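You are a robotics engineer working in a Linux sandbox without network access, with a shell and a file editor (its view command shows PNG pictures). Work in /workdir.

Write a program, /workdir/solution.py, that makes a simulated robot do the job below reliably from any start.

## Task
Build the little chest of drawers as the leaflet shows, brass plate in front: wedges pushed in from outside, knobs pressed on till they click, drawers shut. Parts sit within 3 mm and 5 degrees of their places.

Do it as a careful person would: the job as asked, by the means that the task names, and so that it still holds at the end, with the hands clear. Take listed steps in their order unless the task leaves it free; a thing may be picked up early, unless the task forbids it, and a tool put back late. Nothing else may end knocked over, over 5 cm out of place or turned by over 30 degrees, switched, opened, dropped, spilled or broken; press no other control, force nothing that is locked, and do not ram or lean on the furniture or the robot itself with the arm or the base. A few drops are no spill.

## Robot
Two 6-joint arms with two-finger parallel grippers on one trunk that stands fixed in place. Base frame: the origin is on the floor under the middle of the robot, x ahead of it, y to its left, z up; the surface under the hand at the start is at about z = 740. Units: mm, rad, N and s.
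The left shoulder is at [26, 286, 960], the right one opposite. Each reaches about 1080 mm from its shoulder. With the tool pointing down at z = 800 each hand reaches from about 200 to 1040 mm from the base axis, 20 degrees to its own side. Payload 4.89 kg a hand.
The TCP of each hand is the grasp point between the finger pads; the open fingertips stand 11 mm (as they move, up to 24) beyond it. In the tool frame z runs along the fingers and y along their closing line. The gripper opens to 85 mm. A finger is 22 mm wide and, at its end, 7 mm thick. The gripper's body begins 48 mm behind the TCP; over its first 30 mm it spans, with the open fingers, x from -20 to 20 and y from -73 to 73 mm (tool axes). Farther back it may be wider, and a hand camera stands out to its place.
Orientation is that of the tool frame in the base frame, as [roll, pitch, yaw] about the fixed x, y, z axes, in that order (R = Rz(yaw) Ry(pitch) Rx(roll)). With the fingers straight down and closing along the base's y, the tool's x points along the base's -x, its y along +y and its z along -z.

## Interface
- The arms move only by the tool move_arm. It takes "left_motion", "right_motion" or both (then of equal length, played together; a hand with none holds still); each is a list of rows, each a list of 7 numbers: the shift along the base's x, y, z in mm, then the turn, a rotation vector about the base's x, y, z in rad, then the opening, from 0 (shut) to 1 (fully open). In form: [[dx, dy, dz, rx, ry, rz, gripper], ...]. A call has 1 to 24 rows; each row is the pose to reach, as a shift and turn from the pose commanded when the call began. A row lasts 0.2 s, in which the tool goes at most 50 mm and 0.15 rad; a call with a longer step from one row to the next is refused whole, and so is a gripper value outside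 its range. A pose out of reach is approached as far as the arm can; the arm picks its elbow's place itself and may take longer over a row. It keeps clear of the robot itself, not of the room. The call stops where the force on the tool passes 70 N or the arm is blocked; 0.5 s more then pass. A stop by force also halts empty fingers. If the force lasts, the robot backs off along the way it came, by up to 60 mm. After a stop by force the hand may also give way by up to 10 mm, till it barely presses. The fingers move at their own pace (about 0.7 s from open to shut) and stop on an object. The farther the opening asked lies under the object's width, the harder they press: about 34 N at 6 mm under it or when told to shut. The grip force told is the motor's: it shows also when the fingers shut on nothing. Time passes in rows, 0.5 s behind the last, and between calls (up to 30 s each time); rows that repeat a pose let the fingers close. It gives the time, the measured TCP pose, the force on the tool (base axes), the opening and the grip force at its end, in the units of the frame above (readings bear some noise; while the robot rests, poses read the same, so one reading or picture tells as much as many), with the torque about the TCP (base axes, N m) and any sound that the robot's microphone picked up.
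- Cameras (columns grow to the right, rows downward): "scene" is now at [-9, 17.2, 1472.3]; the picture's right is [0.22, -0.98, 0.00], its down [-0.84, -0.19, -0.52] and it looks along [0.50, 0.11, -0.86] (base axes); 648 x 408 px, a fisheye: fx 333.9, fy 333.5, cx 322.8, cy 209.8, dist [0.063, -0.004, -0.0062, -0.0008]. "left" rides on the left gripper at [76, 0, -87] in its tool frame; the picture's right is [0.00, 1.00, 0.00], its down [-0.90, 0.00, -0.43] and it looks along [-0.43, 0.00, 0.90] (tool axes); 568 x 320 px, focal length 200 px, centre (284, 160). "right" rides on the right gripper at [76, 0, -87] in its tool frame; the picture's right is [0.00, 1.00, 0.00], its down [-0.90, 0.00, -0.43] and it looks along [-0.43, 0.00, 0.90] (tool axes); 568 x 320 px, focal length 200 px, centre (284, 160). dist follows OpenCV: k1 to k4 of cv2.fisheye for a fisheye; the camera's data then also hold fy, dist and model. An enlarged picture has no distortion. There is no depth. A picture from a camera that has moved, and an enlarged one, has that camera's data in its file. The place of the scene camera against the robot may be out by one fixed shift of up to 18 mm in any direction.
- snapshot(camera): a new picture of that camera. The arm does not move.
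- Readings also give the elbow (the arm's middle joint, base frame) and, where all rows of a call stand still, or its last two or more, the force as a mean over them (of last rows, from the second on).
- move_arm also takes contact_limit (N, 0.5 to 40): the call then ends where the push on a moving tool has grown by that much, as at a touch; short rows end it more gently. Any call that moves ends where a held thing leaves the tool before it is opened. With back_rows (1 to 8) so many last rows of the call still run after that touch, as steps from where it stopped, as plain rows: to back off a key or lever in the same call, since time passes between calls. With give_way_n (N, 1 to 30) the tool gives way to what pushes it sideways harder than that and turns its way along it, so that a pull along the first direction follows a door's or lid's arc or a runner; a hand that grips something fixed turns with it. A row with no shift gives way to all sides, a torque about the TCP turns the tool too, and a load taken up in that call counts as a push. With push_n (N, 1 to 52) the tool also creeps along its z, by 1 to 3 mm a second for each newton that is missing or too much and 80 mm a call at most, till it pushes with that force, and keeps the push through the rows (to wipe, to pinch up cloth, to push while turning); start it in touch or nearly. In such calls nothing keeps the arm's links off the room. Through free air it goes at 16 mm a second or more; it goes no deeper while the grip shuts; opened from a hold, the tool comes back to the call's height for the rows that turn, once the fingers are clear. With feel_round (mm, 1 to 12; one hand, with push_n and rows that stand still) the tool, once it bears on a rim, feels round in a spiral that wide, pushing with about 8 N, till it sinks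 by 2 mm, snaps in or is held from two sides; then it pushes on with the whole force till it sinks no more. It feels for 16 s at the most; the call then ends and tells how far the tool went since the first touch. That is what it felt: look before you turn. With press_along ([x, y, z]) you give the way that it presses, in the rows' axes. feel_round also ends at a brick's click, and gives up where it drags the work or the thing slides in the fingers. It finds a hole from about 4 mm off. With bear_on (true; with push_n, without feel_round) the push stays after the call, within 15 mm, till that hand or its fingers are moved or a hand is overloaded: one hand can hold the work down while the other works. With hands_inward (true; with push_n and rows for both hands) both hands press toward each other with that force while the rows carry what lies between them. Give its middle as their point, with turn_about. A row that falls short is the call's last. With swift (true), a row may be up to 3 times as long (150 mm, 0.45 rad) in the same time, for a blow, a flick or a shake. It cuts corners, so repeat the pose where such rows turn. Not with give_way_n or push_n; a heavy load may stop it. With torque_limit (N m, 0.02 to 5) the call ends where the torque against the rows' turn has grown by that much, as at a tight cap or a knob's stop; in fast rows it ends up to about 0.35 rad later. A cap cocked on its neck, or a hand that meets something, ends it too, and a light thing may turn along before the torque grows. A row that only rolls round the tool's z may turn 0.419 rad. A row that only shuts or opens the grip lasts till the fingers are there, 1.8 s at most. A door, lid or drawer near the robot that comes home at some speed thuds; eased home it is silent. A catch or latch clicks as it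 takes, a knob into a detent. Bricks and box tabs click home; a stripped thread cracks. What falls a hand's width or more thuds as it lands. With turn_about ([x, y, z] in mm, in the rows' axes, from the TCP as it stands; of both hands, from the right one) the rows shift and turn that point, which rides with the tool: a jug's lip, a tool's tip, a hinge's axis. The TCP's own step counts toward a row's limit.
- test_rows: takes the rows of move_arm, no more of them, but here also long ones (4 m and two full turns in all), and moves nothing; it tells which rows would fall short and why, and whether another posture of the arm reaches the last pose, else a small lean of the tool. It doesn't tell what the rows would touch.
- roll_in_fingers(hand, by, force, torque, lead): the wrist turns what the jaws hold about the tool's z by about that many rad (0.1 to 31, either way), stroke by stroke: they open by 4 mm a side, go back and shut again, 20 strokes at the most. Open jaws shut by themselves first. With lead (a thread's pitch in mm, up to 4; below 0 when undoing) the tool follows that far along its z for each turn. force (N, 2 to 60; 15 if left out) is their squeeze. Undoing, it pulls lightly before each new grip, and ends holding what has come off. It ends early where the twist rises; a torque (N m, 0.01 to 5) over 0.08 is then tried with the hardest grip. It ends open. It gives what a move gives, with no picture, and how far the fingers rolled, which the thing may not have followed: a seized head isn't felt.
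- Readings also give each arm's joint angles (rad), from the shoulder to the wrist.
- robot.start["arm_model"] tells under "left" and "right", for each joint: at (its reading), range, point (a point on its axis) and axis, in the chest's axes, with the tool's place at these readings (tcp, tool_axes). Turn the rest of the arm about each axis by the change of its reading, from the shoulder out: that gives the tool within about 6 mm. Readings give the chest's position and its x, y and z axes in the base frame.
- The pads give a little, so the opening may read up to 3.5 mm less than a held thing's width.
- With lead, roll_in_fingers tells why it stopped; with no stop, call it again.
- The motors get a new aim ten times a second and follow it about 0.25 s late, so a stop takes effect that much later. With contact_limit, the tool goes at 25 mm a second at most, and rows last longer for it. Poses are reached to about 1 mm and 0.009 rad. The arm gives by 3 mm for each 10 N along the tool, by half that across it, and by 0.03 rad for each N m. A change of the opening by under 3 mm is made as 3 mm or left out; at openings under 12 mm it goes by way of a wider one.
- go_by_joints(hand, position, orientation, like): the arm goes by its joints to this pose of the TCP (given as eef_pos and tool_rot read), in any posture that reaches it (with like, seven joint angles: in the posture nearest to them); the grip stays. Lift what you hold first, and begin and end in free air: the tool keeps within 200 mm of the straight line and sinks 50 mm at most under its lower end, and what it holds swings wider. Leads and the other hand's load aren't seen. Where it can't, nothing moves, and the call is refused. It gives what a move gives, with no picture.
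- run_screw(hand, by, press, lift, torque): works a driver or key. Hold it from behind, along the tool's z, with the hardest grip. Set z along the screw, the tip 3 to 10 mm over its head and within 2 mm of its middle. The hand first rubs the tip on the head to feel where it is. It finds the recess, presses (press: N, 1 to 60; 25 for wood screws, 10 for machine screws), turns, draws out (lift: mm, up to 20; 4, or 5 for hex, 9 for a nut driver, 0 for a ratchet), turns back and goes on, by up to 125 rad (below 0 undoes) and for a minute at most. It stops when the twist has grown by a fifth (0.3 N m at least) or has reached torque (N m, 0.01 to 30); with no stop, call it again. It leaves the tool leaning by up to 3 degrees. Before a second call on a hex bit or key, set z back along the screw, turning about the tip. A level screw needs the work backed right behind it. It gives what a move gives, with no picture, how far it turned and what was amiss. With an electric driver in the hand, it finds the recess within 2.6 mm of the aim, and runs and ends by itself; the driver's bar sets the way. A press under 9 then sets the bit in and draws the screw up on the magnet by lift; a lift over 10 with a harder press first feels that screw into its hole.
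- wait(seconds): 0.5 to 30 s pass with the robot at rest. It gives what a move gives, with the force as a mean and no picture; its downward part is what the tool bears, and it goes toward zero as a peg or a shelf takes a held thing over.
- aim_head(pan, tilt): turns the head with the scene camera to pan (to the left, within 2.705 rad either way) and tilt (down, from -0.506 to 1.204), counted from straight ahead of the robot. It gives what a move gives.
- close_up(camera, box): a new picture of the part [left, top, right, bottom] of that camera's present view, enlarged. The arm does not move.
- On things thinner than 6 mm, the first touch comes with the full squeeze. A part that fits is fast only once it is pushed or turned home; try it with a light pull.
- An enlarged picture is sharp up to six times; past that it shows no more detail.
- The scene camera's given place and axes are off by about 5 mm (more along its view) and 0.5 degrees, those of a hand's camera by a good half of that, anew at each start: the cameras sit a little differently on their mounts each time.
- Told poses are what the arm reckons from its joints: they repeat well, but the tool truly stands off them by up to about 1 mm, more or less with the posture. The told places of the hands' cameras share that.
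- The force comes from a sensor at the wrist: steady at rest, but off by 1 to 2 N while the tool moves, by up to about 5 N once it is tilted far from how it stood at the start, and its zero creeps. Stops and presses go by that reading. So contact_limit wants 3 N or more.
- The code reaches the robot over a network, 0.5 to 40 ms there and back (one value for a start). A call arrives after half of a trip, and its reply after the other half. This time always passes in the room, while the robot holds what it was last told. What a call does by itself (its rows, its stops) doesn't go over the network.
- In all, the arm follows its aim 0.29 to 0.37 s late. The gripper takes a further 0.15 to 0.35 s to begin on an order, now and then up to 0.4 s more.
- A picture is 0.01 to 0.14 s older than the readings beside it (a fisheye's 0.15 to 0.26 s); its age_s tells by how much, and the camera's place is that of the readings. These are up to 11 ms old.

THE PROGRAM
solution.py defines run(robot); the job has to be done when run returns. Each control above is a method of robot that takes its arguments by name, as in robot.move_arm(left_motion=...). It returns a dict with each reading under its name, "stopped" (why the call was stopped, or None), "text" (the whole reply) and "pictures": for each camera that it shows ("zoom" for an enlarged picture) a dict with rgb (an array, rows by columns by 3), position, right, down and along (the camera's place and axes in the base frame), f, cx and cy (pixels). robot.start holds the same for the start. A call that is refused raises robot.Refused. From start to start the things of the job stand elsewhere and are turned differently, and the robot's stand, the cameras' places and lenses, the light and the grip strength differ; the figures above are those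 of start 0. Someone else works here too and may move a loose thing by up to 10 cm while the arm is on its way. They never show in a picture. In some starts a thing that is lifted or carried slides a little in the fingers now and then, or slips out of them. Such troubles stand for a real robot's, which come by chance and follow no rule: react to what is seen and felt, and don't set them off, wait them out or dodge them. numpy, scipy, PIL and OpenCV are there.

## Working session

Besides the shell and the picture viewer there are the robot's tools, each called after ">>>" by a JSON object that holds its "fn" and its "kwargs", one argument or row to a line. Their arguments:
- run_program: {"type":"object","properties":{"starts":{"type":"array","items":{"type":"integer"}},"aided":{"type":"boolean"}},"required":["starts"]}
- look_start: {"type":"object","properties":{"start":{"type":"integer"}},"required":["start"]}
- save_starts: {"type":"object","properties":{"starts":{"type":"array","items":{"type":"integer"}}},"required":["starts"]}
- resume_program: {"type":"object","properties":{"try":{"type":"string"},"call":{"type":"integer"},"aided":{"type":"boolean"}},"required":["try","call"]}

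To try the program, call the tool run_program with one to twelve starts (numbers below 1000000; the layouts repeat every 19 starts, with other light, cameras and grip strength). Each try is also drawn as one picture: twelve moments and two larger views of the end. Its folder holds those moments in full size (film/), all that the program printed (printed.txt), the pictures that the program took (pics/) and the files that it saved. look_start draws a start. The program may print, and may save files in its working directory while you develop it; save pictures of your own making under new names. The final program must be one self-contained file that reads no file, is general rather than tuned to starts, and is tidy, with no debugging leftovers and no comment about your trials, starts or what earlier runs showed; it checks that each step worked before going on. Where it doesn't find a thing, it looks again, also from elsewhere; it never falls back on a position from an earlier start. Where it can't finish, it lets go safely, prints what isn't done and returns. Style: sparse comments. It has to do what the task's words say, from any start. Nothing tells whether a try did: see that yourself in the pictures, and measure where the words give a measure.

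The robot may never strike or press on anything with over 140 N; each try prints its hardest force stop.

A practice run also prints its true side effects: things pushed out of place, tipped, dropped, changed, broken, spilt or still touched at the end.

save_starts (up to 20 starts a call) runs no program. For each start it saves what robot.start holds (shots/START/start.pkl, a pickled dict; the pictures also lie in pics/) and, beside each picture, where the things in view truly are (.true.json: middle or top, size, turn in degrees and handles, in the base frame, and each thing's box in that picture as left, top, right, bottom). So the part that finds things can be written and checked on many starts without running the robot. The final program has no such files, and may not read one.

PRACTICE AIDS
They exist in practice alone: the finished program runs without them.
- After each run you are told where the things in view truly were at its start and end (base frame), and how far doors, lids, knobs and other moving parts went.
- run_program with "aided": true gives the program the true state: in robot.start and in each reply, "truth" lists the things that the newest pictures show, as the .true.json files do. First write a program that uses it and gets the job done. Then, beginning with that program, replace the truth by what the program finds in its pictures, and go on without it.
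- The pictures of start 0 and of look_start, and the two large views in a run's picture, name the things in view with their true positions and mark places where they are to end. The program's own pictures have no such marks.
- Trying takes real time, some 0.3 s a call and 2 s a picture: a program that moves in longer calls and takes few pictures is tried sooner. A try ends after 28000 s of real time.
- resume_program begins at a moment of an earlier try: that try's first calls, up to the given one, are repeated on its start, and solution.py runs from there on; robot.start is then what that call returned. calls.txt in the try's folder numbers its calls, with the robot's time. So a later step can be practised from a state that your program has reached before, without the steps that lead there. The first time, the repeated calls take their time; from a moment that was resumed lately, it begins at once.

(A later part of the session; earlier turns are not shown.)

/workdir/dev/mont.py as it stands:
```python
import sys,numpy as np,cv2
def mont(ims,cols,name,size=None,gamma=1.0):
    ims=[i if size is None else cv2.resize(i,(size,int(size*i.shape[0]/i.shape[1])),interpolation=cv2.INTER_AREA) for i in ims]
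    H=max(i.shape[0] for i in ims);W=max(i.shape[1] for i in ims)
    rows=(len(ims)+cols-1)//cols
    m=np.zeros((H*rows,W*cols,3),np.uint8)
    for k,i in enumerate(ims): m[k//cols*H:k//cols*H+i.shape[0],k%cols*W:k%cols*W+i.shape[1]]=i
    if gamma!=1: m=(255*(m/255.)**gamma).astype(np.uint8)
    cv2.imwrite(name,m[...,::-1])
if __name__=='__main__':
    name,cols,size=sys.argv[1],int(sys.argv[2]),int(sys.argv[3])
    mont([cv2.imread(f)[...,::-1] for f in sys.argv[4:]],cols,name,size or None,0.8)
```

```bash
cd /workdir && cat src/e_find.py src/a_dev.py
```

```text
# ---------------------------------------------------------------- finding

# Per colour: middle and spread of log(red/green), log(blue/green) against the table's, and the range of brightness.
TINTS = {'green': ((0.0, 0.0), (0.08, 0.12), (-1.2, 0.6)), 'dark': ((0.49, -0.08), (0.1, 0.12), (-1.5, -0.05)),
         'red': ((0.7, -0.26), (0.1, 0.14), (-1.4, 0.5)), 'pale': ((0.28, -0.05), (0.09, 0.12), (-0.6, 1.2)),
         'blond': ((0.35, -0.16), (0.08, 0.1), (-0.7, 0.8)), 'white': ((0.24, 0.06), (0.12, 0.14), (-0.3, 1.5)),
         'black': ((0.3, 0.0), (0.3, 0.3), (-9.0, -1.0))}
WOOD = ('dark', 'red', 'pale', 'blond')


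def tint_of(rgb):
    red, green, blue = np.log(cv2.GaussianBlur(rgb.astype(np.float32), (0, 0), 1.0) + 6).transpose(2, 0, 1)
    return np.dstack([red - green, blue - green, green])


def table_tint(rgb):
    tints = tint_of(rgb)[::3, ::3].reshape(-1, 3)
    tints = tints[(tints[:, 1] < 0.1) & (tints[:, 2] > 3)]
    return np.median(tints[tints[:, 0] < np.percentile(tints[:, 0], 3) + 0.08], axis=0)


class Colours(dict):
    """For each colour, how well each pixel of a view has it."""

    def __init__(self, view, reference):
        super().__init__()
        self.tints = tint_of(view.rgb) - reference.astype(np.float32)

    def __missing__(self, name):
        if isinstance(name, tuple):
            self[name] = np.max([self[one] for one in name], axis=0)
        else:
            middle, spread, (least, most) = TINTS[name]
            off = (((self.tints[..., :2] - np.float32(middle)) / np.float32(spread)) ** 2).sum(2)
            self[name] = 1 / (1 + (off / 2.5) ** 2) * ((self.tints[..., 2] > least) & (self.tints[..., 2] < most))
        return self[name]


def outline(view, shape, pose, size, origin=(0, 0), scale=1.0):
    mask = np.zeros(size, np.uint8)
    for solid in shape.solids:
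        corners = ((view.project(place(pose, solid)) - origin) * scale - 0.5).clip(-5000, 5000)
        cv2.fillConvexPoly(mask, cv2.convexHull(np.rint(corners * 16).astype(np.int32)), 1, shift=4)
    return mask


def patches(view, mask, shape, rests, period):
    """Poses at which the shape's outline fits a patch of the mask, with their scores, best first."""
    rows, columns = np.nonzero(mask[::3, ::3] > 0.5)
    found = []
    for rest in rests:
        height = place(rest, shape.middle)[2]
        spots = view.on_plane(np.c_[columns, rows] * 3.0, height)
        cells, counts = np.unique(np.round(spots[:, :2] / (1.2 * shape.radius)), axis=0, return_counts=True)
        for cell, count in sorted(zip(cells, counts), key=lambda pair: -pair[1])[:40]:
            spot = np.r_[cell * 1.2 * shape.radius, height]
            scale = min(20 * view.pixel_size(spot) / shape.radius, 1.5)
            if count * (3 * scale) ** 2 < 25 or np.hypot(*spot[:2]) > 1300:
                continue
            centre = view.project(spot)
            warp = np.c_[np.eye(2) * 2 * scale, 96 - (centre - 0.5) * 2 * scale - 0.5]
            patch = cv2.resize(cv2.warpAffine(mask, warp, (192, 192)), (96, 96), interpolation=cv2.INTER_AREA)
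            spectrum, best = fft.rfft2(patch), []
            for heading in range(0, period, 12):
                pose = shift(*spot[:2]) @ turn(Z, heading) @ rest
                inside = outline(view, shape, pose, (60, 60), centre - 30 / scale, scale).astype(np.float32)
                around = cv2.dilate(inside, np.ones((5, 5))) - inside
                stencil = inside / max(inside.sum(), 1) - 0.7 * around / max(around.sum(), 1)
                _, score, _, at = cv2.minMaxLoc(fft.irfft2(spectrum * fft.rfft2(stencil, (96, 96)).conj())[:37, :37])
                best.append((score, shift(*(view.on_plane(centre + (np.array(at) - 18) / scale, height) - spot)) @ pose))
            found += [one for i, one in enumerate(best) if best[i - 1][0] <= one[0] > best[(i + 1) % len(best)][0]]
    distinct = []
    for score, pose in sorted(found, key=lambda one: -one[0])[:80]:
        gaps = (gap_between(pose, other) for _, other in distinct)
        if score > 0.3 and not any(distance < 0.3 * shape.radius and angle < 20 for distance, angle in gaps):
            distinct.append((score, pose))
    return distinct


class Table:
    """The table top as a rectangle; its frame has x along the front edge and y away from the robot."""

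    def __init__(self, view):
        mask = cv2.morphologyEx((view.colours['green'] > 0.5).astype(np.uint8), cv2.MORPH_OPEN, np.ones((7, 7)))
        edges = cv2.findContours(mask, cv2.RETR_EXTERNAL, cv2.CHAIN_APPROX_SIMPLE)[0]
        edge = np.vstack([one for one in edges if cv2.contourArea(one) > 0.03 * mask.sum()])
        corners = view.on_plane(cv2.approxPolyDP(cv2.convexHull(edge), 4, True)[:, 0], TABLE)
        sides = (np.roll(corners, 1, axis=0) - corners) @ [1, 1j, 0]
        heading = np.degrees(np.angle((sides ** 4 / np.abs(sides) ** 2).sum())) / 4
        self.pose = shift(z=TABLE) @ turn(Z, wrapped(heading + 112, 90) - 112)
        local = place(inv(self.pose), corners)[:, :2]
        self.low, self.high = local.min(0), local.max(0)

    def margin(self, points):
        """How far inside the table's edges the points lie."""
        local = place(inv(self.pose), points)[..., :2]
        return np.minimum(local - self.low, self.high - local).min(-1)

    def in_view(self, view):
        corners = place(self.pose, box(*np.c_[self.low, self.high], (0,)))
        steps = np.linspace(0, 1, 60)[:, None, None, None]
        points = (corners * steps + corners[:, None] * (1 - steps)).reshape(-1, 3)
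        points = points[(points - view.eye) @ view.pose[:3, 2] > 30]
        mask = np.zeros(view.size[::-1], np.uint8)
        if len(points):
            cv2.fillConvexPoly(mask, cv2.convexHull(view.project(points).astype(np.int32)), 1)
        return mask


class Thing:
    """Its pixel tells where the head saw it; it is sure once a hand has seen it there."""

    def __init__(self, kind, pose, shape=None):
        self.kind, self.pose, self.shape = kind, pose, shape or SHAPES[kind]
        self.pixel, self.sure = None, False

    @property
    def middle(self):
        return place(self.pose, self.shape.middle)

    @property
    def spins(self):
        """Whether it looks the same however it is turned about the vertical."""
        return self.kind == 'knob' and abs(self.pose[2, 2]) > 0.9

    def rockings(self):
        """Its pose, or both of those in which a knob may lie there, the nearer one first."""
        if self.kind != 'knob' or self.spins:
            return [self.pose]
        axis, pitch = unit(np.cross(self.pose[:3, 2], Z)), np.degrees(np.arcsin(self.pose[2, 2]))
        lowest = place(self.pose, self.shape.corners)[:, 2].min()
        level = lowest if lowest > TABLE + 10 else TABLE
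        return [shift(*self.middle[:2]) @ resting(self.shape, turn(axis, angle) @ self.pose, level)
                for angle in sorted((-pitch, 13 - pitch), key=abs)]


class Scene:
    """What is known of the table and the things on it."""

    def __init__(self, table=None):
        self.table, self.things = table, []
        self.wanted = collections.Counter(['leaflet', 'plinth', 'rack', 'knob block'] + [kind for kind, _, _ in PLACES])
        self.built, self.mirages = [(SHAPES['plinth'], LEVEL)], []
        self.chest_shape = SHAPES['plinth']

    def all(self, kind):
        return [thing for thing in self.things if thing.kind == kind]

    def missing(self, kind):
        return self.wanted[kind] - len(self.all(kind))

    def besides(self, *things):
        return [(thing.shape, thing.pose) for thing in self.things if thing not in things]

    def add(self, thing):
        self.things.append(thing)
        self.wanted[thing.kind] += 1

    def remove(self, thing):
        self.things.remove(thing)
        self.wanted[thing.kind] -= 1

    def seats(self, kind):
        return [holder.pose @ seat for holder in self.things for rider, seat in SEATS.get(holder.kind, []) if rider == kind]

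    def riders(self, thing):
        """The parts that stand in the thing, if it is the rack or the block."""
        return [part for kind, seat in SEATS.get(thing.kind, []) for part in self.all(kind)
                if gap_between(part.pose, thing.pose @ seat)[0] < 10]

    def move(self, thing, pose):
        for part in self.riders(thing):
            part.pose = pose @ inv(thing.pose) @ part.pose
        thing.pose = pose

    def build_in(self, thing, slot):
        self.remove(thing)
        self.built.append((thing.shape, slot))
        self.chest_shape = self.all('plinth')[0].shape = Group(self.built)

    def in_sight(self, view, thing):
        points = place(thing.pose, thing.shape.skin[::1 + len(thing.shape.skin) // 100])
        return view.shows(points, self.besides(thing)).mean()

    def sureness(self, view, thing, fit, others=None):
        """Edge match times the share of the thing's face that has its colour."""
        kind, shape = thing.kind, thing.shape
        points = place(fit.pose, shape.skin[::1 + len(shape.skin) // 300])
        points = points[view.shows(points, self.besides(thing) if others is None else others)]
        if len(points) < 5:
            return 0.0
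        colour = ('dark', 'black') if kind == 'knob' else COLOUR[kind] if shape is SHAPES[kind] else WOOD
        own, green = (view.sample(view.colours[name], view.project(points)[None]).mean() for name in (colour, 'green'))
        return fit.match * min(1.0, own / 0.5) * min(1.0, 1.1 - green) ** 3

    def likely(self, view, thing, ground):
        """Whether the thing would lie on the table, amid the view's ground, and not where it was twice sought in vain."""
        inside = outline(view, thing.shape, thing.pose, ground.shape)
        width = int(np.clip(5 / view.pixel_size(thing.middle), 3, 15))
        outer, inner = (cv2.dilate(inside, np.ones((k * width + 1,) * 2, np.uint8)) for k in (4, 2))
        around = outer > inner
        in_vain = sum(other.kind == thing.kind and np.linalg.norm(other.middle - thing.middle) < 15
                      and other.pose[2, :3] @ thing.pose[2, :3] > 0.99 for other in self.mirages)
        return self.table.margin(thing.middle) > 10 and ground[around].sum() > 0.55 * around.sum() and in_vain < 2

    def search(self, view, kind, shape=None, count=1, rests=None, rise=2.0, upon=None):
        """Up to so many poses of the kind, on the table or upon a thing, where nothing known explains the view."""
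        shape = shape or (self.chest_shape if kind == 'plinth' else SHAPES[kind])
        mask = view.colours[COLOUR[kind] if shape is SHAPES[kind] else WOOD].copy()
        known = np.zeros(mask.shape, bool)
        for other, pose in self.besides(upon):
            known |= cv2.dilate(outline(view, other, pose, mask.shape), np.ones((3, 3))) > 0
        top = outline(view, upon.shape, upon.pose, mask.shape) if upon else np.zeros_like(known)
        mask[known | ((cv2.dilate(top, np.ones((25, 25))) if upon else self.table.in_view(view)) == 0)] = 0.3
        rests = [resting(shape, rest, upon.pose[2, 3] if upon else TABLE) for rest in rests or RESTS.get(kind, [LEVEL])]
        spots = patches(view, mask, shape, rests, PERIOD.get(kind, 360))
        ground = known | (top > 0) | (view.colours['green'] > 0.2)
        spots = [one for one in spots if self.likely(view, Thing(kind, one[1], shape), ground)]
        slack, fits = 3 + 0.08 * shape.radius, []
        for score, pose in spots[:4 + 3 * count]:
            if score > 0.7 * spots[min(2 * count, len(spots)) - 1][0]:
                fit = Fit([view], shape, pose, leeway((slack, slack, rise), (0, 0, 10)), self.besides())
                fits.append((self.sureness(view, Thing(kind, pose, shape), fit), score, fit.pose))
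        found = []
        for sureness, score, pose in sorted(fits, key=lambda one: -one[0] * one[1] ** 0.5):
            if sureness > 0.45 and all(np.linalg.norm(place(pose, shape.middle) - place(other, shape.middle))
                                       > 0.8 * shape.radius for other in found):
                found.append(pose)
        return [self.way_round(view, shape, pose) for pose in found[:count]]

    def way_round(self, view, shape, pose):
        """The pose or its half turn, whichever has more edges borne out: a side's grooves show on one face only."""
        fits = [Fit([view], shape, pose @ turn(Z, angle), leeway((2, 2, 1), (0, 0, 2)), self.besides(), search=False)
                for angle in (0, 180)]
        return max(fits, key=lambda fit: fit.count * (fit.match - 0.4)).pose

    def find_leaflet(self, view):
        """Its foot is a straight white edge along the table, with green in front and at both ends."""
        xs, ys = (np.arange(low, high, 5.0) for low, high in zip(self.table.low, self.table.high))
        ground = place(self.table.pose, np.stack(np.broadcast_arrays(xs, ys[:, None], 0), -1))
        lead = view.sample(view.colours['white'] - view.colours['green'], view.project(ground))
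        across, deep = np.meshgrid(*[np.arange(-50, 51) * 5.0] * 2)
        best = -np.inf, None
        for angle in range(-30, 31, 2):
            x, y = place(turn(Z, -angle), np.stack([across, deep, 0 * deep], -1)).transpose(2, 0, 1)[:2]
            inside = (np.abs(x) < 210) & (y > 0) & (y < 25)
            around = (np.abs(x) < 240) & (np.abs(y) < 25) & ~inside
            scores = cv2.filter2D(lead, -1, inside / inside.sum() - around / around.sum(), borderType=cv2.BORDER_CONSTANT)
            _, score, _, (column, row) = cv2.minMaxLoc(scores)
            best = max(best, (score, self.table.pose @ shift(xs[column], ys[row]) @ turn(Z, angle)), key=lambda one: one[0])
        if best[0] > 0.9:
            fit = Fit([view], SHAPES['leaflet'], best[1], leeway((25, 8, 2), (0, 0, 2)))
            self.things.append(Thing('leaflet', fit.pose))

    def refit(self, view, thing, slack):
        """The thing's pose in the view, if it is within the slack of where it was."""
        spread = leeway((slack, slack, 1), (0, 0, 0 if thing.spins else slack))
        fit = Fit([view], thing.shape, thing.pose, spread, self.besides(thing))
        return fit.pose if self.sureness(view, thing, fit) > 0.45 else None

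    def pinpoint(self, views, thing, others, slips, spread):
        """The thing's fits in those of the views that show it, round the pose that all of them bear out best."""
        def merit(k, fit):
            return self.sureness(views[k], thing, fit, others) * (fit.count >= 25)

        guesses = [thing.pose]
        for k in views:
            fits = [Fit([views[k]], thing.shape, slip @ thing.pose, spread, others) for slip in (LEVEL, *slips)]
            guesses.append(max(fits, key=functools.partial(merit, k)).pose)
        trials = [{k: Fit([views[k]], thing.shape, guess, CLOSE, others) for k in views} for guess in guesses]
        note('   fit', thing.kind, *[np.array([merit(*one) for one in fits.items()]) for fits in trials])
        best = max(trials, key=lambda fits: sum(itertools.starmap(merit, fits.items())))
        return {k: fit for k, fit in best.items() if merit(k, fit) > 0.45}

    def touch_up(self, view, centre):
        """Takes the poses of a thing's neighbours from a close view."""
        for thing in self.things:
            if thing is not centre and thing.kind != 'leaflet' and not thing.sure and self.in_sight(view, thing) > 0.6:
                pose = self.refit(view, thing, 5)
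                if pose is not None:
                    thing.pose, thing.sure = pose, True

    def review(self, view):
        """Forgets the things that the view should show and does not."""
        for thing in list(self.things):
            if thing.kind != 'leaflet' and self.in_sight(view, thing) > 0.4:
                pose = self.refit(view, thing, 7)
                if pose is None or np.any(np.array(gap_between(pose, thing.pose)) > (6, 4)):
                    self.things.remove(thing)
                if pose is not None and thing not in self.things:
                    self.things.append(Thing(thing.kind, pose, thing.shape))

    def discover(self, view, close=False):
        """Looks for all that is missing. Only a close view can tell which way up a small part lies."""
        if self.missing('leaflet'):
            self.find_leaflet(view)
        for kind in ('plinth', 'cover', 'rack', 'knob block', 'drawer', 'shelf', *IN_RACK, 'wedge', 'knob'):
            if kind == 'rack' and self.missing(kind):
                parts = [part for part in IN_RACK if self.missing(part)]
                group = Group([(SHAPES[kind], LEVEL)] + [(SHAPES[part], IN_RACK[part]) for part in parts])
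                for pose in self.search(view, kind, group):
                    self.things += [Thing(kind, pose)] + [Thing(part, pose @ IN_RACK[part]) for part in parts]
                continue
            for seat in self.seats(kind):
                vacant = all(gap_between(seat, known.pose)[0] > 10 for known in self.all(kind))
                if self.missing(kind) > 0 and vacant and self.refit(view, Thing(kind, seat), 3) is not None:
                    self.things.append(Thing(kind, seat))
            rests = RESTS.get(kind, [LEVEL])
            tops = [holder for holder in self.things if holder.kind in SEATS and SHAPES[kind].radius < holder.shape.radius]
            for some, upon in [(rests, top) for top in (None, *tops)] if close else ((rests[:1], None), (rests[1:], None)):
                if some and self.missing(kind) > 0:
                    poses = self.search(view, kind, count=self.missing(kind), rests=some, upon=upon)
                    self.things += [Thing(kind, pose) for pose in poses]
        for chest in self.all('plinth'):
            chest.shape = self.chest_shape

    def clutter(self, view):
        """Points of the table that are neither bare nor hidden by a known thing."""
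        known = view.colours['green'] > 0.3
        for shape, pose in self.besides():
            known |= outline(view, shape, pose, known.shape) > 0
        rows, columns = np.nonzero(cv2.erode(self.table.in_view(view) * ~known, np.ones((25, 25)))[::12, ::12])
        return view.on_plane(np.c_[columns, rows] * 12.0, TABLE)


import pickle, time, os, sys, re, traceback
NOTES = True
RESUME = None
LOG = 'log.txt'
CALLS = [0]
np.set_printoptions(precision=2, suppress=True, linewidth=200)
T0 = time.time()


def note(*words):
    if NOTES:
        with open(LOG, 'a') as file:
            print(*[round(float(w), 2) if isinstance(w, (float, np.floating)) else w for w in words], file=file, flush=True)


def count_call():
    CALLS[0] += 1


def heard(reply):
    for line in reply['text'].split('\n'):
        if re.search('sound|heard|click|thud|crack', line):
            note('  HEARD', CALLS[0], line[:150])
    if reply['stopped'] and 'as much as was asked' not in reply['stopped']:
        note('  STOPPED', CALLS[0], reply['stopped'][:200])


def truly(reply, name):
    things = reply.get('truth') or []
    things = things['things'] if isinstance(things, dict) else things
    base = [t for t in things if t['name'] == 'chest plinth']
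    if base and name == 'close_up':
        back = inv(shift(*base[0]['centre']) @ turn(Z, base[0]['yaw']) @ shift(z=9))
        note('      TRUE', base[0]['centre'], base[0]['yaw'], *[f"{t['name'].replace('chest ', '')[:6]}{place(back, t['centre']).round(1).tolist()}" for t in things
                              if t is not base[0] and np.linalg.norm(place(back, t['centre'])[:2]) < 110])


def trace(job, trouble):
    where = ' < '.join(f'{f.name}:{f.lineno}' for f in reversed(traceback.extract_tb(trouble.__traceback__)[1:]))
    note('SETBACK at call', CALLS[0], type(trouble).__name__, trouble, '|', where)


def show(name, view, items):
    os.makedirs('seen', exist_ok=True)
    scale = 2 if view.size[0] < 700 else 1
    im = cv2.resize((255 * (view.rgb / 255.) ** .75).astype(np.uint8), None, fx=scale, fy=scale, interpolation=cv2.INTER_CUBIC)
    for k, (shape, pose) in enumerate(items):
        if view.shows(place(pose, shape.corners), border=-100).any():
            px = visible_edges(view, shape, pose, [o for j, o in enumerate(items) if j != k])[0]
            for u, v in px:
                cv2.circle(im, (int((u * scale - .5) * 16), int((v * scale - .5) * 16)), 12, [(0, 255, 255), (255, 255, 0), (255, 0, 255), (0, 255, 0)][k % 4], -1, cv2.LINE_AA, 4)
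    with open(f"seen/{CALLS[0]:04d}_{name.replace(' ', '_')}.pkl", 'wb') as file:
        pickle.dump((view.pose, [pose for _, pose in items]), file)
    cv2.putText(im, f'{CALLS[0]} {name}', (8, 30), 0, 1, (255, 255, 255), 2)
    cv2.imwrite(f"seen/{CALLS[0]:04d}_{name.replace(' ', '_')}.jpg", im[..., ::-1], [1, 80])


class Saver(pickle.Pickler):
    def persistent_id(self, obj):
        if obj is self.robot:
            return 'robot',
        if isinstance(obj, Group):
            return 'chest',
        if isinstance(obj, Shape):
            return 'shape', [k for k in SHAPES if SHAPES[k] is obj][0]
        if isinstance(obj, Hold):
            return 'hold', *[(k, v.index(obj)) for k, v in HOLDS.items() if obj in v][0]
        if isinstance(obj, Colours):
            return 'none',
        if isinstance(obj, np.ndarray) and obj.dtype == np.float32 and obj.size > 1e5:
            return 'none',
        if isinstance(obj, type) and globals().get(obj.__name__) is obj:
            return 'class', obj.__name__


class Loader(pickle.Unpickler):
    def persistent_load(self, key):
        return {'robot': lambda: self.robot, 'chest': lambda: None, 'shape': lambda k: SHAPES[k], 'none': lambda: None,
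                'hold': lambda k, i: HOLDS[k][i], 'class': lambda k: globals()[k]}[key[0]](*key[1:])


def checkpoint(job):
    note(f'== call {CALLS[0]} clock {job.link.readings["clock"]} real {time.time() - T0:.0f} cpu {time.process_time():.0f}:', job.steps[0][0])
    job.link.readings = {key: value for key, value in job.link.readings.items() if key not in ('pictures', 'truth')}
    with open(f'state{CALLS[0]}.pkl', 'wb') as file:
        saver = Saver(file)
        saver.robot = job.link.robot
        saver.dump((vars(job), CALLS[0]))


def load_job(path, robot=None):
    loader = Loader(open(path, 'rb'))
    loader.robot = robot
    job = Job.__new__(Job)
    state, CALLS[0] = loader.load()
    vars(job).update(state)
    job.steps = PLACES[len(PLACES) - len(job.steps):]
    if len(job.scene.built) > 1:
        job.scene.chest_shape = job.chest.shape = Group(job.scene.built)
    view = job.head.view
    view.colours = Colours(view, table_tint(view.rgb))
    return job
```

```bash
cd /workdir && ls /tmp/im*.png | head -40; cat dev/replay.py dev/lib.py; sed -n '/== call 698/,$p' runs/025_start3027/log.txt | cut -c1-260 | head -120
```

```text
/tmp/im00.png
/tmp/im01.png
/tmp/im02.png
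/tmp/im03.png
/tmp/im04.png
/tmp/im05.png
/tmp/im06.png
/tmp/im07.png
/tmp/im08.png
/tmp/im09.png
/tmp/im10.png
/tmp/im11.png
/tmp/im12.png
/tmp/im13.png
/tmp/im14.png
/tmp/im15.png
import sys; sys.path.insert(0,'dev')
from lib import *
import lib
def stage(job,run,calls,widths):
    """calls: {hand: call}; makes look() return the stored pictures"""
    for hand,call in calls.items():
        p=pic_of(run,call); tool=camera_pose(p)@inv(hand.mount)
        job.link.readings[hand.name+'_eef_pos']=tool[:3,3].tolist(); job.link.readings[hand.name+'_tool_rot']=Rotation.from_matrix(tool[:3,:3]).as_euler('xyz').tolist()
        job.link.readings[hand.name+'_grip_width']=widths[hand]; hand.opening=widths[hand]; hand.aim=hand.pose
    pics={h.name:pic_of(run,c) for h,c in calls.items()}
    job.link.close_up=lambda cam,box:pics[cam]; job.link.rested=True
IMS=[]
lib.show=lambda name,view,items:IMS.append(overlay(view,items,2))
import glob,os
_here=os.path.dirname(os.path.abspath(__file__))
for _f in sorted(glob.glob(_here+'/../src/*.py')): exec(compile(open(_f).read(),_f,'exec'))
LOG='/dev/stdout'
import pickle,sys,time
from mont import mont
def overlay(view,items,scale=2,gamma=.75,others=()):
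    im=cv2.resize((255*(view.rgb/255.)**gamma).astype(np.uint8),None,fx=scale,fy=scale,interpolation=cv2.INTER_CUBIC)
    for k,(shape,pose) in enumerate(items):
        px,_,_=visible_edges(view,shape,pose,[o for j,o in enumerate(items) if j!=k]+list(others))
        col=[(0,255,255),(255,255,0),(255,0,255),(0,255,0),(60,60,255)][k%5]
        for u,v in px: cv2.circle(im,(int((u*scale-.5)*16),int((v*scale-.5)*16)),12,col,-1,cv2.LINE_AA,4)
    return im
np.set_printoptions(precision=2,suppress=True,linewidth=160)
import json
from PIL import Image
def load_pic(path):
    d=json.load(open(path+'.json')); d['rgb']=np.array(Image.open(path+'.png').convert('RGB'))
    return d
def pic_of(run,call):
    ups=[int(l.split()[0]) for l in open(f'/workdir/runs/{run}/calls.txt') if l.split()[-1]=='close_up']
    files=sorted(glob.glob(f'/workdir/runs/{run}/pics/*_zoom.png'),key=lambda f:int(os.path.basename(f).split('_')[0]))
    return load_pic(files[ups.index(call)][:-4])
== call 698 clock 1340.0 real 2034 cpu 271: knob
take knob right 2.34 [ 503.24 -366.15  757.56]
      TRUE [699.0, 20.0, 749.0] -70.0 left s[-64.8, 0.2, 51.0] right [63.9, 0.2, 51.0] partit[-1.1, -6.0, 34.0] backbo[0.1, 38.3, 39.0] shelf[-32.4, -4.2, 41.0] shelf[31.2, -5.0, 41.0] cover [0.0, 0.0, 99.0] tusk w[61.7, -0.1, 101.0] tusk w[-63.0, -0.5, 101.0]
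  inspect knob [0.79] 112 [ 0.32 -0.38  0.11  0.   -0.   -0.  ]
  at grasp [-0.17 -0.02 -0.66] [ 4.3  1.2 -2.2]
  width 14.8 [ 4.1  1.1 -2.3]
  watch 10 [0.11 0.14 0.16]
      TRUE [699.0, 20.0, 749.0] -70.0 left s[-64.8, 0.2, 51.0] right [63.9, 0.2, 51.0] partit[-1.1, -6.0, 34.0] backbo[0.1, 38.3, 39.0] shelf[-32.4, -4.2, 41.0] shelf[31.2, -5.0, 41.0] cover [0.0, 0.0, 99.0] tusk w[61.7, -0.1, 101.0] tusk w[-63.0, -0.5, 101.0]
      TRUE [699.0, 20.0, 749.0] -70.0 left s[-64.8, 0.2, 51.0] right [63.9, 0.2, 51.0] partit[-1.1, -6.0, 34.0] backbo[0.1, 38.3, 39.0] shelf[-32.4, -4.2, 41.0] shelf[31.2, -5.0, 41.0] cover [0.0, 0.0, 99.0] tusk w[61.7, -0.1, 101.0] tusk w[-63.0, -0.5, 101.0]
   fit plinth [0.64 0.58] [0.65 0.58] [0.63 0.58]
   fit knob [0.8  0.72] [0.81 0.5 ] [0.8  0.73]
  measure [ 0.8  0.2 -0.5 -0.3  0.8  0. ] [0.5 0.3 0.1] [-0.9 -0.8  0.5]
  steady [ 0.57 -0.56 -0.16] [-6.5  2.4 30.7] 0.0
      TRUE [699.0, 20.0, 749.0] -70.0 left s[-63.6, 0.8, 51.0] right [63.9, 0.2, 51.0] partit[-0.8, -5.0, 34.0] backbo[0.1, 38.3, 39.0] shelf[-32.4, -4.2, 41.0] shelf[31.5, -4.0, 41.0] cover [0.0, 0.0, 99.0] tusk w[62.6, -0.4, 101.0] tusk w[-62.6, 0.4, 101.0] 
   fit plinth [0.63] [0.63]
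   fit knob [0.8] [0.84]
  measure [ 1.6  0.5 -1.8 -1.7  4.8  0. ] [ 0.9 -0.1 -0. ] [0. 0. 0.]
   feel [-4.95 -1.75 -0.11] [-6.4 -2.6  3.4]
  entered 0 False 0.0 [ 0.   -5.25 -0.1 ] [-6.4 -2.6  3.4]
  watch 10 [0.13 0.15 0.17]
      TRUE [700.0, 20.0, 749.0] -70.0 left s[-63.9, -0.2, 51.0] right [63.9, 0.2, 51.0] partit[-0.2, -6.3, 34.0] backbo[0.1, 38.3, 39.0] shelf[-32.4, -4.2, 41.0] shelf[31.2, -5.0, 41.0] cover [0.0, 0.0, 99.0] tusk w[62.6, -0.4, 101.0] tusk w[-63.0, -0.5, 101.0
      TRUE [700.0, 20.0, 749.0] -70.0 left s[-63.9, -0.2, 51.0] right [63.9, 0.2, 51.0] partit[-0.2, -6.3, 34.0] backbo[0.1, 38.3, 39.0] shelf[-32.4, -4.2, 41.0] shelf[31.2, -5.0, 41.0] cover [0.0, 0.0, 99.0] tusk w[62.6, -0.4, 101.0] tusk w[-63.0, -0.5, 101.0
   fit plinth [0.64 0.59] [0.64 0.59] [0.64 0.59]
   fit knob [0.76 0.75] [0.8  0.57] [0.76 0.75]
  measure [-0.  -0.  -0.1 -0.2  0.5  0. ] [ 0.1 -0.2  0.1] [-1.  -0.8  0.4]
  steady [ 0.86 -0.28 -0.23] [-6.9  3.6 32.5] 0.0
      TRUE [700.0, 20.0, 749.0] -70.0 left s[-63.6, 0.8, 51.0] right [64.8, -0.2, 51.0] partit[0.2, -5.4, 34.0] backbo[0.1, 38.3, 39.0] shelf[-31.4, -4.5, 41.0] shelf[32.5, -4.4, 41.0] cover [0.9, -0.3, 99.0] tusk w[62.6, -0.4, 101.0] tusk w[-61.7, 0.1, 101.0]
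   fit plinth [0.63] [0.63]
   fit knob [0.78] [0.81]
  measure [ 1.6  0.5 -1.9 -1.6  4.5  0. ] [ 1.6 -0.2 -0.2] [0. 0. 0.]
   feel [-5.18 -1.51  0.87] [-7.  -2.9  2.6]
   feel [-4.88 -1.4  -0.13] [-6.5 -2.9  2.8]
   feel [-4.49 -1.61 -0.13] [-6.5 -2.4  2.4]
   feel [-3.84 -1.8   0.17] [-5.1 -2.4  2.9]
   feel [-4.13 -1.61 -0.13] [-6.4 -2.4  3.1]
  entered 1 False 0.0 [-1.52 -4.43 -0.12] [-6.4 -2.4  3.1]
  watch 9 [0.11 0.15 0.16]
      TRUE [702.0, 19.0, 749.0] -70.0 left s[-63.9, -0.2, 51.0] right [63.9, 0.2, 51.0] partit[-0.2, -6.3, 34.0] backbo[0.1, 38.3, 39.0] shelf[-32.4, -4.2, 41.0] shelf[32.1, -5.3, 41.0] cover [0.0, 0.0, 99.0] tusk w[62.6, -0.4, 101.0] tusk w[-63.0, -0.5, 101.0
      TRUE [702.0, 19.0, 749.0] -70.0 left s[-63.9, -0.2, 51.0] right [63.9, 0.2, 51.0] partit[-0.2, -6.3, 34.0] backbo[0.1, 38.3, 39.0] shelf[-32.4, -4.2, 41.0] shelf[32.1, -5.3, 41.0] cover [0.0, 0.0, 99.0] tusk w[62.6, -0.4, 101.0] tusk w[-63.0, -0.5, 101.0
   fit plinth [0.6  0.63] [0.61 0.63] [0.61 0.63]
   fit knob [0.57 0.62] [0.8  0.89] [0.79 0.89]
  measure [-0.6 -0.4  0.9  1.3 -3.9 -0. ] [ 0.9 -0.9  0.3] [-1.5 -0.7  0.6]
      TRUE [702.0, 19.0, 749.0] -70.0 left s[-63.9, -0.2, 51.0] right [63.9, 0.2, 51.0] partit[-0.2, -6.3, 34.0] backbo[0.1, 38.3, 39.0] shelf[-32.4, -4.2, 41.0] shelf[32.1, -5.3, 41.0] cover [0.0, 0.0, 99.0] tusk w[62.6, -0.4, 101.0] tusk w[-63.0, -0.5, 101.0
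      TRUE [702.0, 19.0, 749.0] -70.0 left s[-63.9, -0.2, 51.0] right [63.9, 0.2, 51.0] partit[-0.2, -6.3, 34.0] backbo[0.1, 38.3, 39.0] shelf[-32.4, -4.2, 41.0] shelf[32.1, -5.3, 41.0] cover [0.0, 0.0, 99.0] tusk w[62.6, -0.4, 101.0] tusk w[-63.0, -0.5, 101.0
   fit plinth [0.63 0.63] [0.62 0.63] [0.63 0.63]
   fit knob [0.74 0.88] [0.8  0.87] [0.79 0.89]
  measure [-0.2 -0.1  0.1  0.1 -0.2  0. ] [-0.  -0.1  0. ] [-1.3 -0.7  0.5]
  steady [ 0.4  -0.53 -0.33] [-7.1  3.4 33.1] 0.0
      TRUE [702.0, 19.0, 749.0] -70.0 left s[-63.6, 0.8, 51.0] right [64.8, -0.2, 51.0] partit[0.2, -5.4, 34.0] backbo[0.4, 39.2, 39.0] shelf[-31.4, -4.5, 41.0] shelf[32.5, -4.4, 41.0] cover [0.9, -0.3, 99.0] tusk w[62.6, -0.4, 101.0] tusk w[-61.7, 0.1, 101.0]
   fit plinth [0.63] [0.63]
   fit knob [0.76] [0.81]
  measure [-0.2  0.1  0.7  0.6 -1.9  0. ] [ 1.1  0.7 -0.2] [0. 0. 0.]
   feel [-5.59 -1.66 -0.33] [-4.8 -2.1  2.6]
   feel [-3.99 -2.17  0.07] [-6.  -2.5  3.5]
   feel [-0.37 -0.17 -0.42] [-5.2 -2.   1.8]
  entered 2 True 0.0 [ 1.73 -0.41 -0.42] [-5.2 -2.   1.8]
  HEARD 793 heard: snap
   press 3.07
   press -0.82
```

```bash
cd /workdir && ls runs/025_start3027/seen | tail -20; python3 dev/mont.py pics/m.png 2 900 runs/025_start3027/seen/0716_knob_0.jpg runs/025_start3027/seen/0716_knob_1.jpg $(ls runs/025_start3027/seen/07[6-9]*knob*.jpg | head -2)
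```

```text
0716_knob_1.jpg
0716_knob_1.pkl
0722_knob_0.jpg
0722_knob_0.pkl
0734_knob_0.jpg
0734_knob_0.pkl
0734_knob_1.jpg
0734_knob_1.pkl
0740_knob_0.jpg
0740_knob_0.pkl
0771_knob_0.jpg
0771_knob_0.pkl
0771_knob_1.jpg
0771_knob_1.pkl
0773_knob_0.jpg
0773_knob_0.pkl
0773_knob_1.jpg
0773_knob_1.pkl
0779_knob_0.jpg
0779_knob_0.pkl
```

View /workdir/pics/m.png

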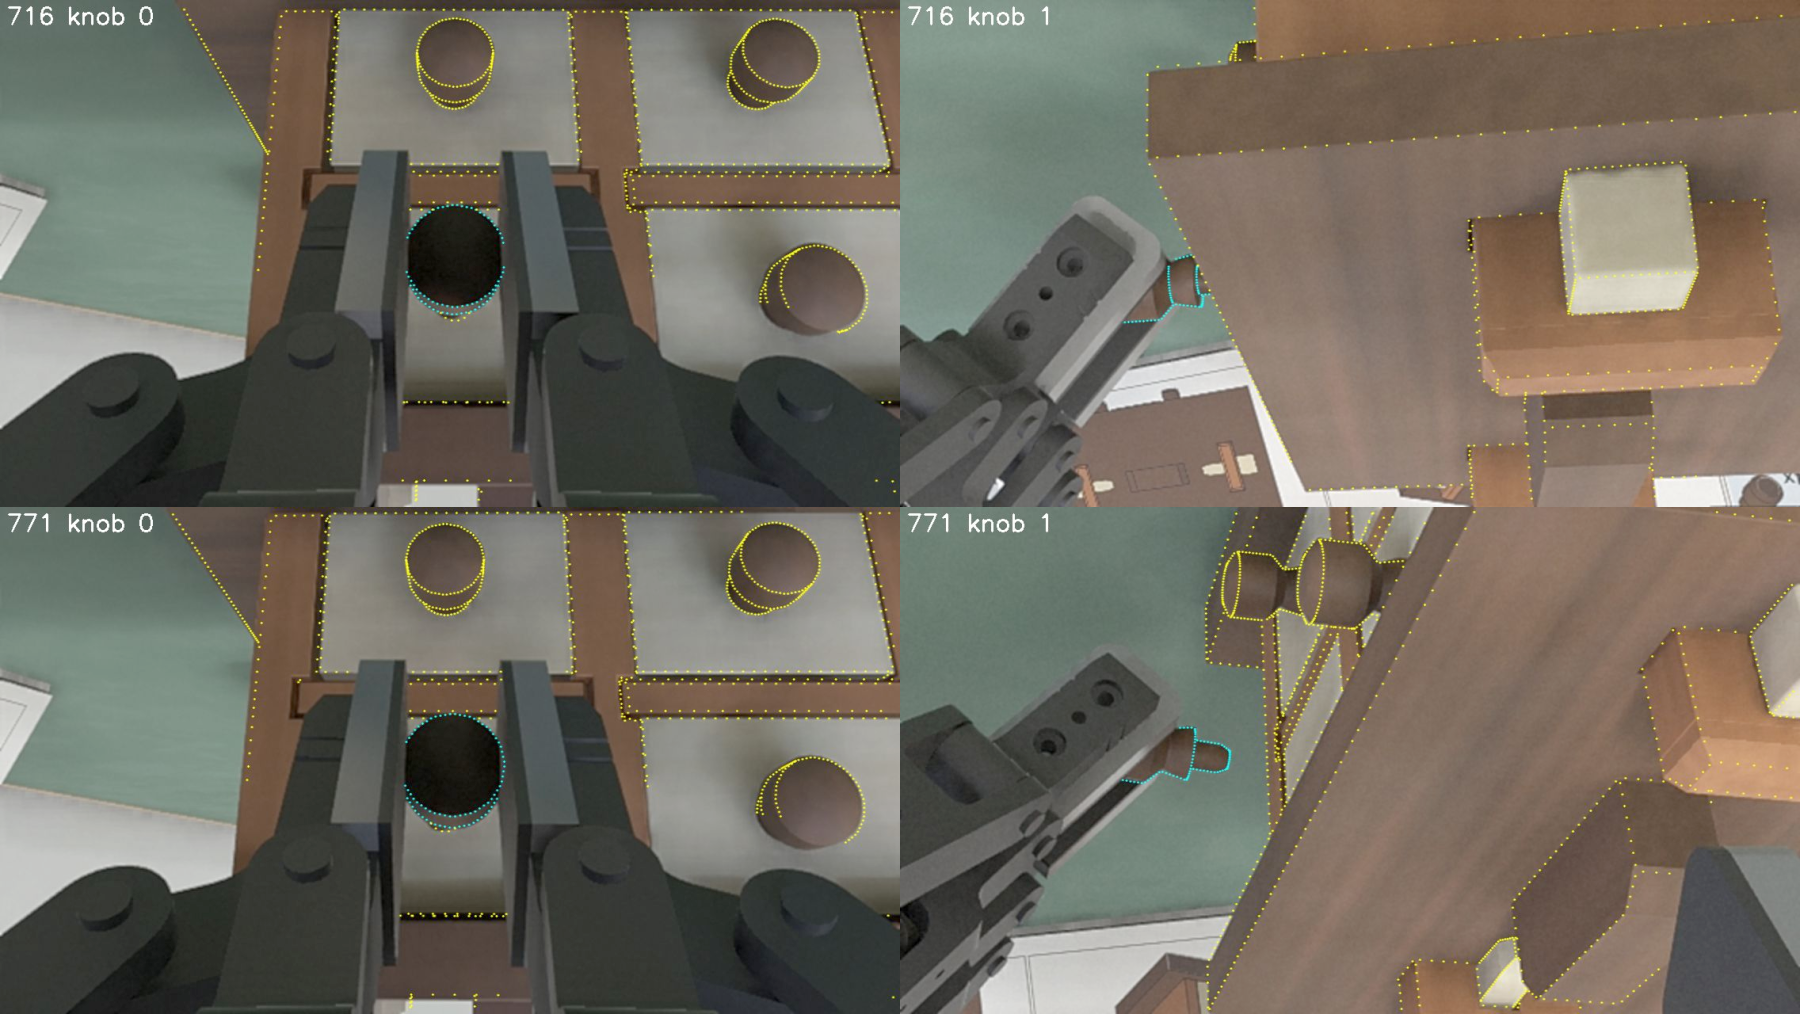

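```bash
cd /workdir && ls runs/025_start3027/seen | grep knob_0.jpg; python3 dev/mont.py pics/m.png 2 900 $(ls runs/025_start3027/seen/*knob_0.jpg | head -6)
```

```text
0617_knob_0.jpg
0623_knob_0.jpg
0650_knob_0.jpg
0656_knob_0.jpg
0683_knob_0.jpg
0689_knob_0.jpg
0716_knob_0.jpg
0722_knob_0.jpg
0734_knob_0.jpg
0740_knob_0.jpg
0771_knob_0.jpg
0773_knob_0.jpg
0779_knob_0.jpg
```

View /workdir/pics/m.png

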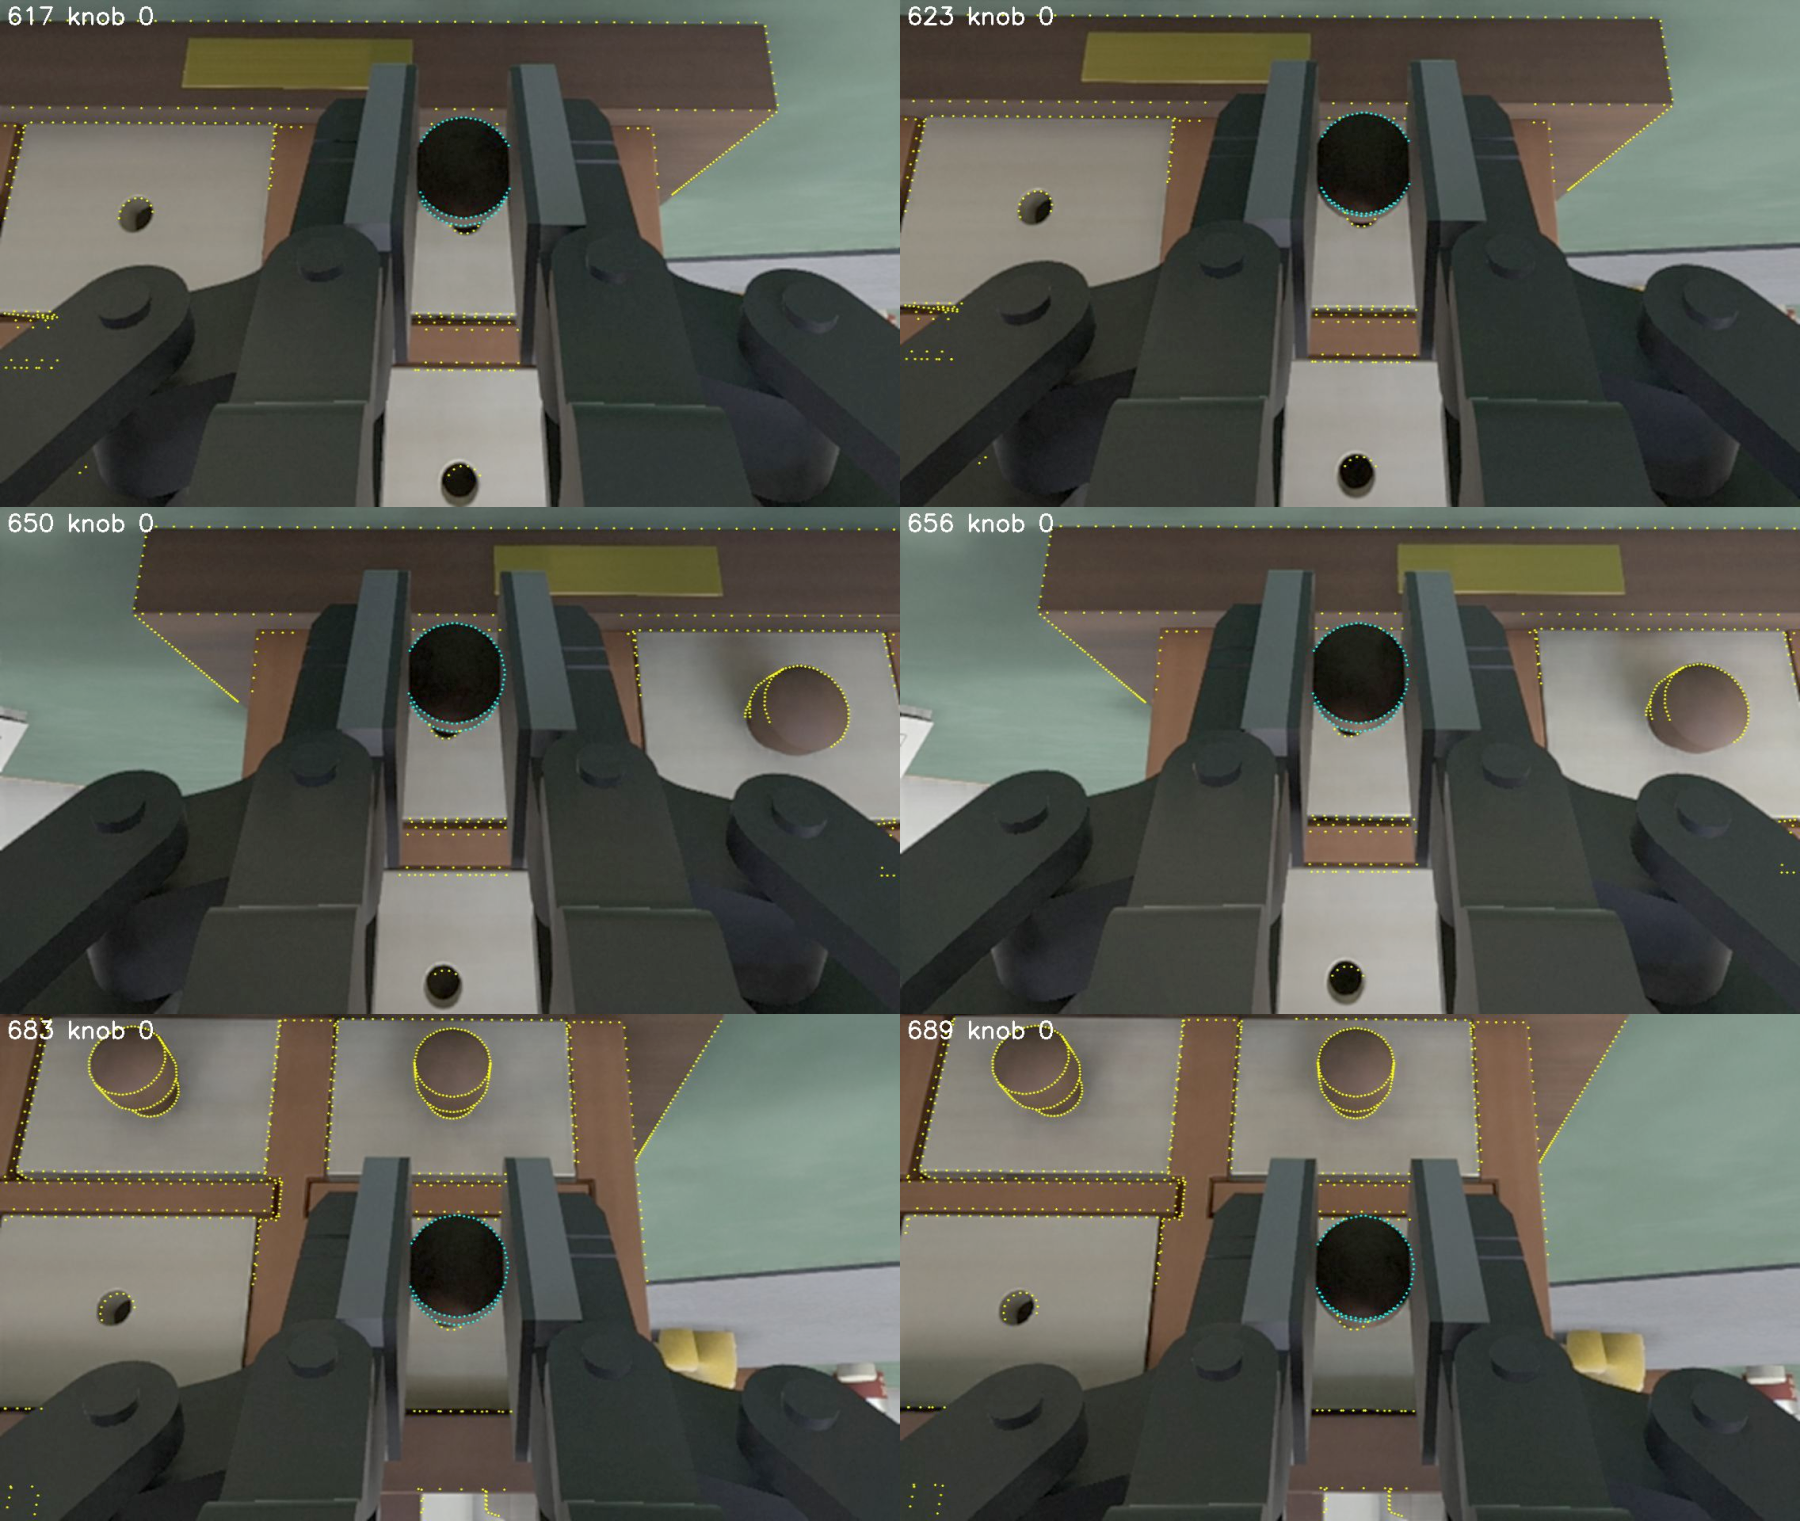

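```bash
cd /workdir && timeout 600 python3 dev/t38.py 2>&1 | cut -c1-220 | grep -v '   fit'; python3 dev/mont.py pics/m.png 2 900 /tmp/im00.png /tmp/im01.png /tmp/im02.png /tmp/im03.png /tmp/im04.png /tmp/im05.png
```

```text
  measure [-0.6 -0.3 -1.  -0.2  0.4  0. ] [ 0.4  0.2 -0.1] [-1.5 -1.1  0.7]
  measure [ 2.1  0.7 -0.6 -0.1  0.2 -0. ] [ 1.  -0.1 -0.3] [0. 0. 0.]
  measure [-0.2 -0.1  0.1  0.  -0.  -0. ] [ 0.4 -0.1  0.3] [-1.8 -1.2  0.9]
  measure [ 0.3  0.1  0.2  0.3 -1.  -0. ] [ 0.8 -0.3 -0.1] [0. 0. 0.]
  measure [-1.2 -0.5  1.1  1.5 -4.3  0. ] [ 1.1 -0.6 -0.1] [-1.6 -0.9  1.2]
  measure [-0.1 -0.1  0.  -0.   0.   0. ] [-0.2 -0.1 -0. ] [-1.5 -0.8  1.2]
  measure [ 0.6  0.2  0.3  0.5 -1.3  0. ] [ 0.9  0.1 -0.1] [0. 0. 0.]
  measure [-1.4 -0.5  2.4  3.3 -9.4  0. ] [ 1.5 -1.2  0.3] [-1.5 -0.8  1. ]
  measure [-0.1 -0.   0.1  0.2 -0.5  0.1] [-0.1 -0.   0. ] [-1.5 -0.7  0.9]
  measure [ 0.1 -0.   0.2  0.2 -0.7 -0. ] [ 1.1  0.1 -0.4] [0. 0. 0.]
(743, 744) tip in chest [  0.42 -18.77  -1.56] axis [ 0.   -1.    0.03] chest [711.87  22.33 757.84] -70.48 grip [-14.52  -0.31  26.27] [ 0.75  0.   -0.66]
(750,) tip in chest [  0.36 -20.02  -0.76] axis [ 0.   -1.    0.03] chest [712.83  22.2  757.5 ] -70.71 grip [-14.52  -0.31  26.27] [ 0.75  0.   -0.66]
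(761, 762) tip in chest [ -0.5  -18.76  -0.75] axis [-0.01 -1.   -0.  ] chest [713.28  22.1  757.79] -70.41 grip [-14.43  -0.31  26.11] [ 0.75  0.   -0.66]
(768,) tip in chest [ -0.81 -20.09   0.21] axis [-0.01 -1.   -0.01] chest [714.08  21.83 757.7 ] -70.66 grip [-14.43  -0.31  26.11] [ 0.75  0.   -0.66]
(799, 800) tip in chest [ -1.34 -19.75   0.76] axis [-0.   -1.   -0.07] chest [715.16  21.2  757.62] -70.45 grip [-14.21  -0.34  24.4 ] [ 0.8  0.  -0.6]
(801, 802) tip in chest [ -1.36 -19.75   0.77] axis [-0.   -1.   -0.07] chest [714.99  21.13 757.59] -70.44 grip [-14.1   -0.34  24.29] [ 0.8  0.  -0.6]
(808,) tip in chest [ -1.45 -21.42   1.7 ] axis [-0.   -1.   -0.07] chest [715.92  21.19 757.45] -70.56 grip [-14.1   -0.34  24.29] [ 0.8  0.  -0.6]
(851, 852) tip in chest [ -1.97 -21.46   3.24] axis [-0.   -0.98 -0.17] chest [717.46  20.03 757.76] -70.39 grip [-14.33  -0.32  21.5 ] [ 0.89  0.   -0.45]
(853, 854) tip in chest [ -2.02 -21.44   3.36] axis [-0.   -0.98 -0.18] chest [717.33  20.   757.81] -70.36 grip [-14.34  -0.31  21.38] [ 0.9  -0.   -0.44]
(860,) tip in chest [ -2.42 -22.75   4.22] axis [-0.   -0.98 -0.18] chest [718.41  20.09 757.43] -70.5 grip [-14.34  -0.31  21.38] [ 0.9  -0.   -0.44]
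```

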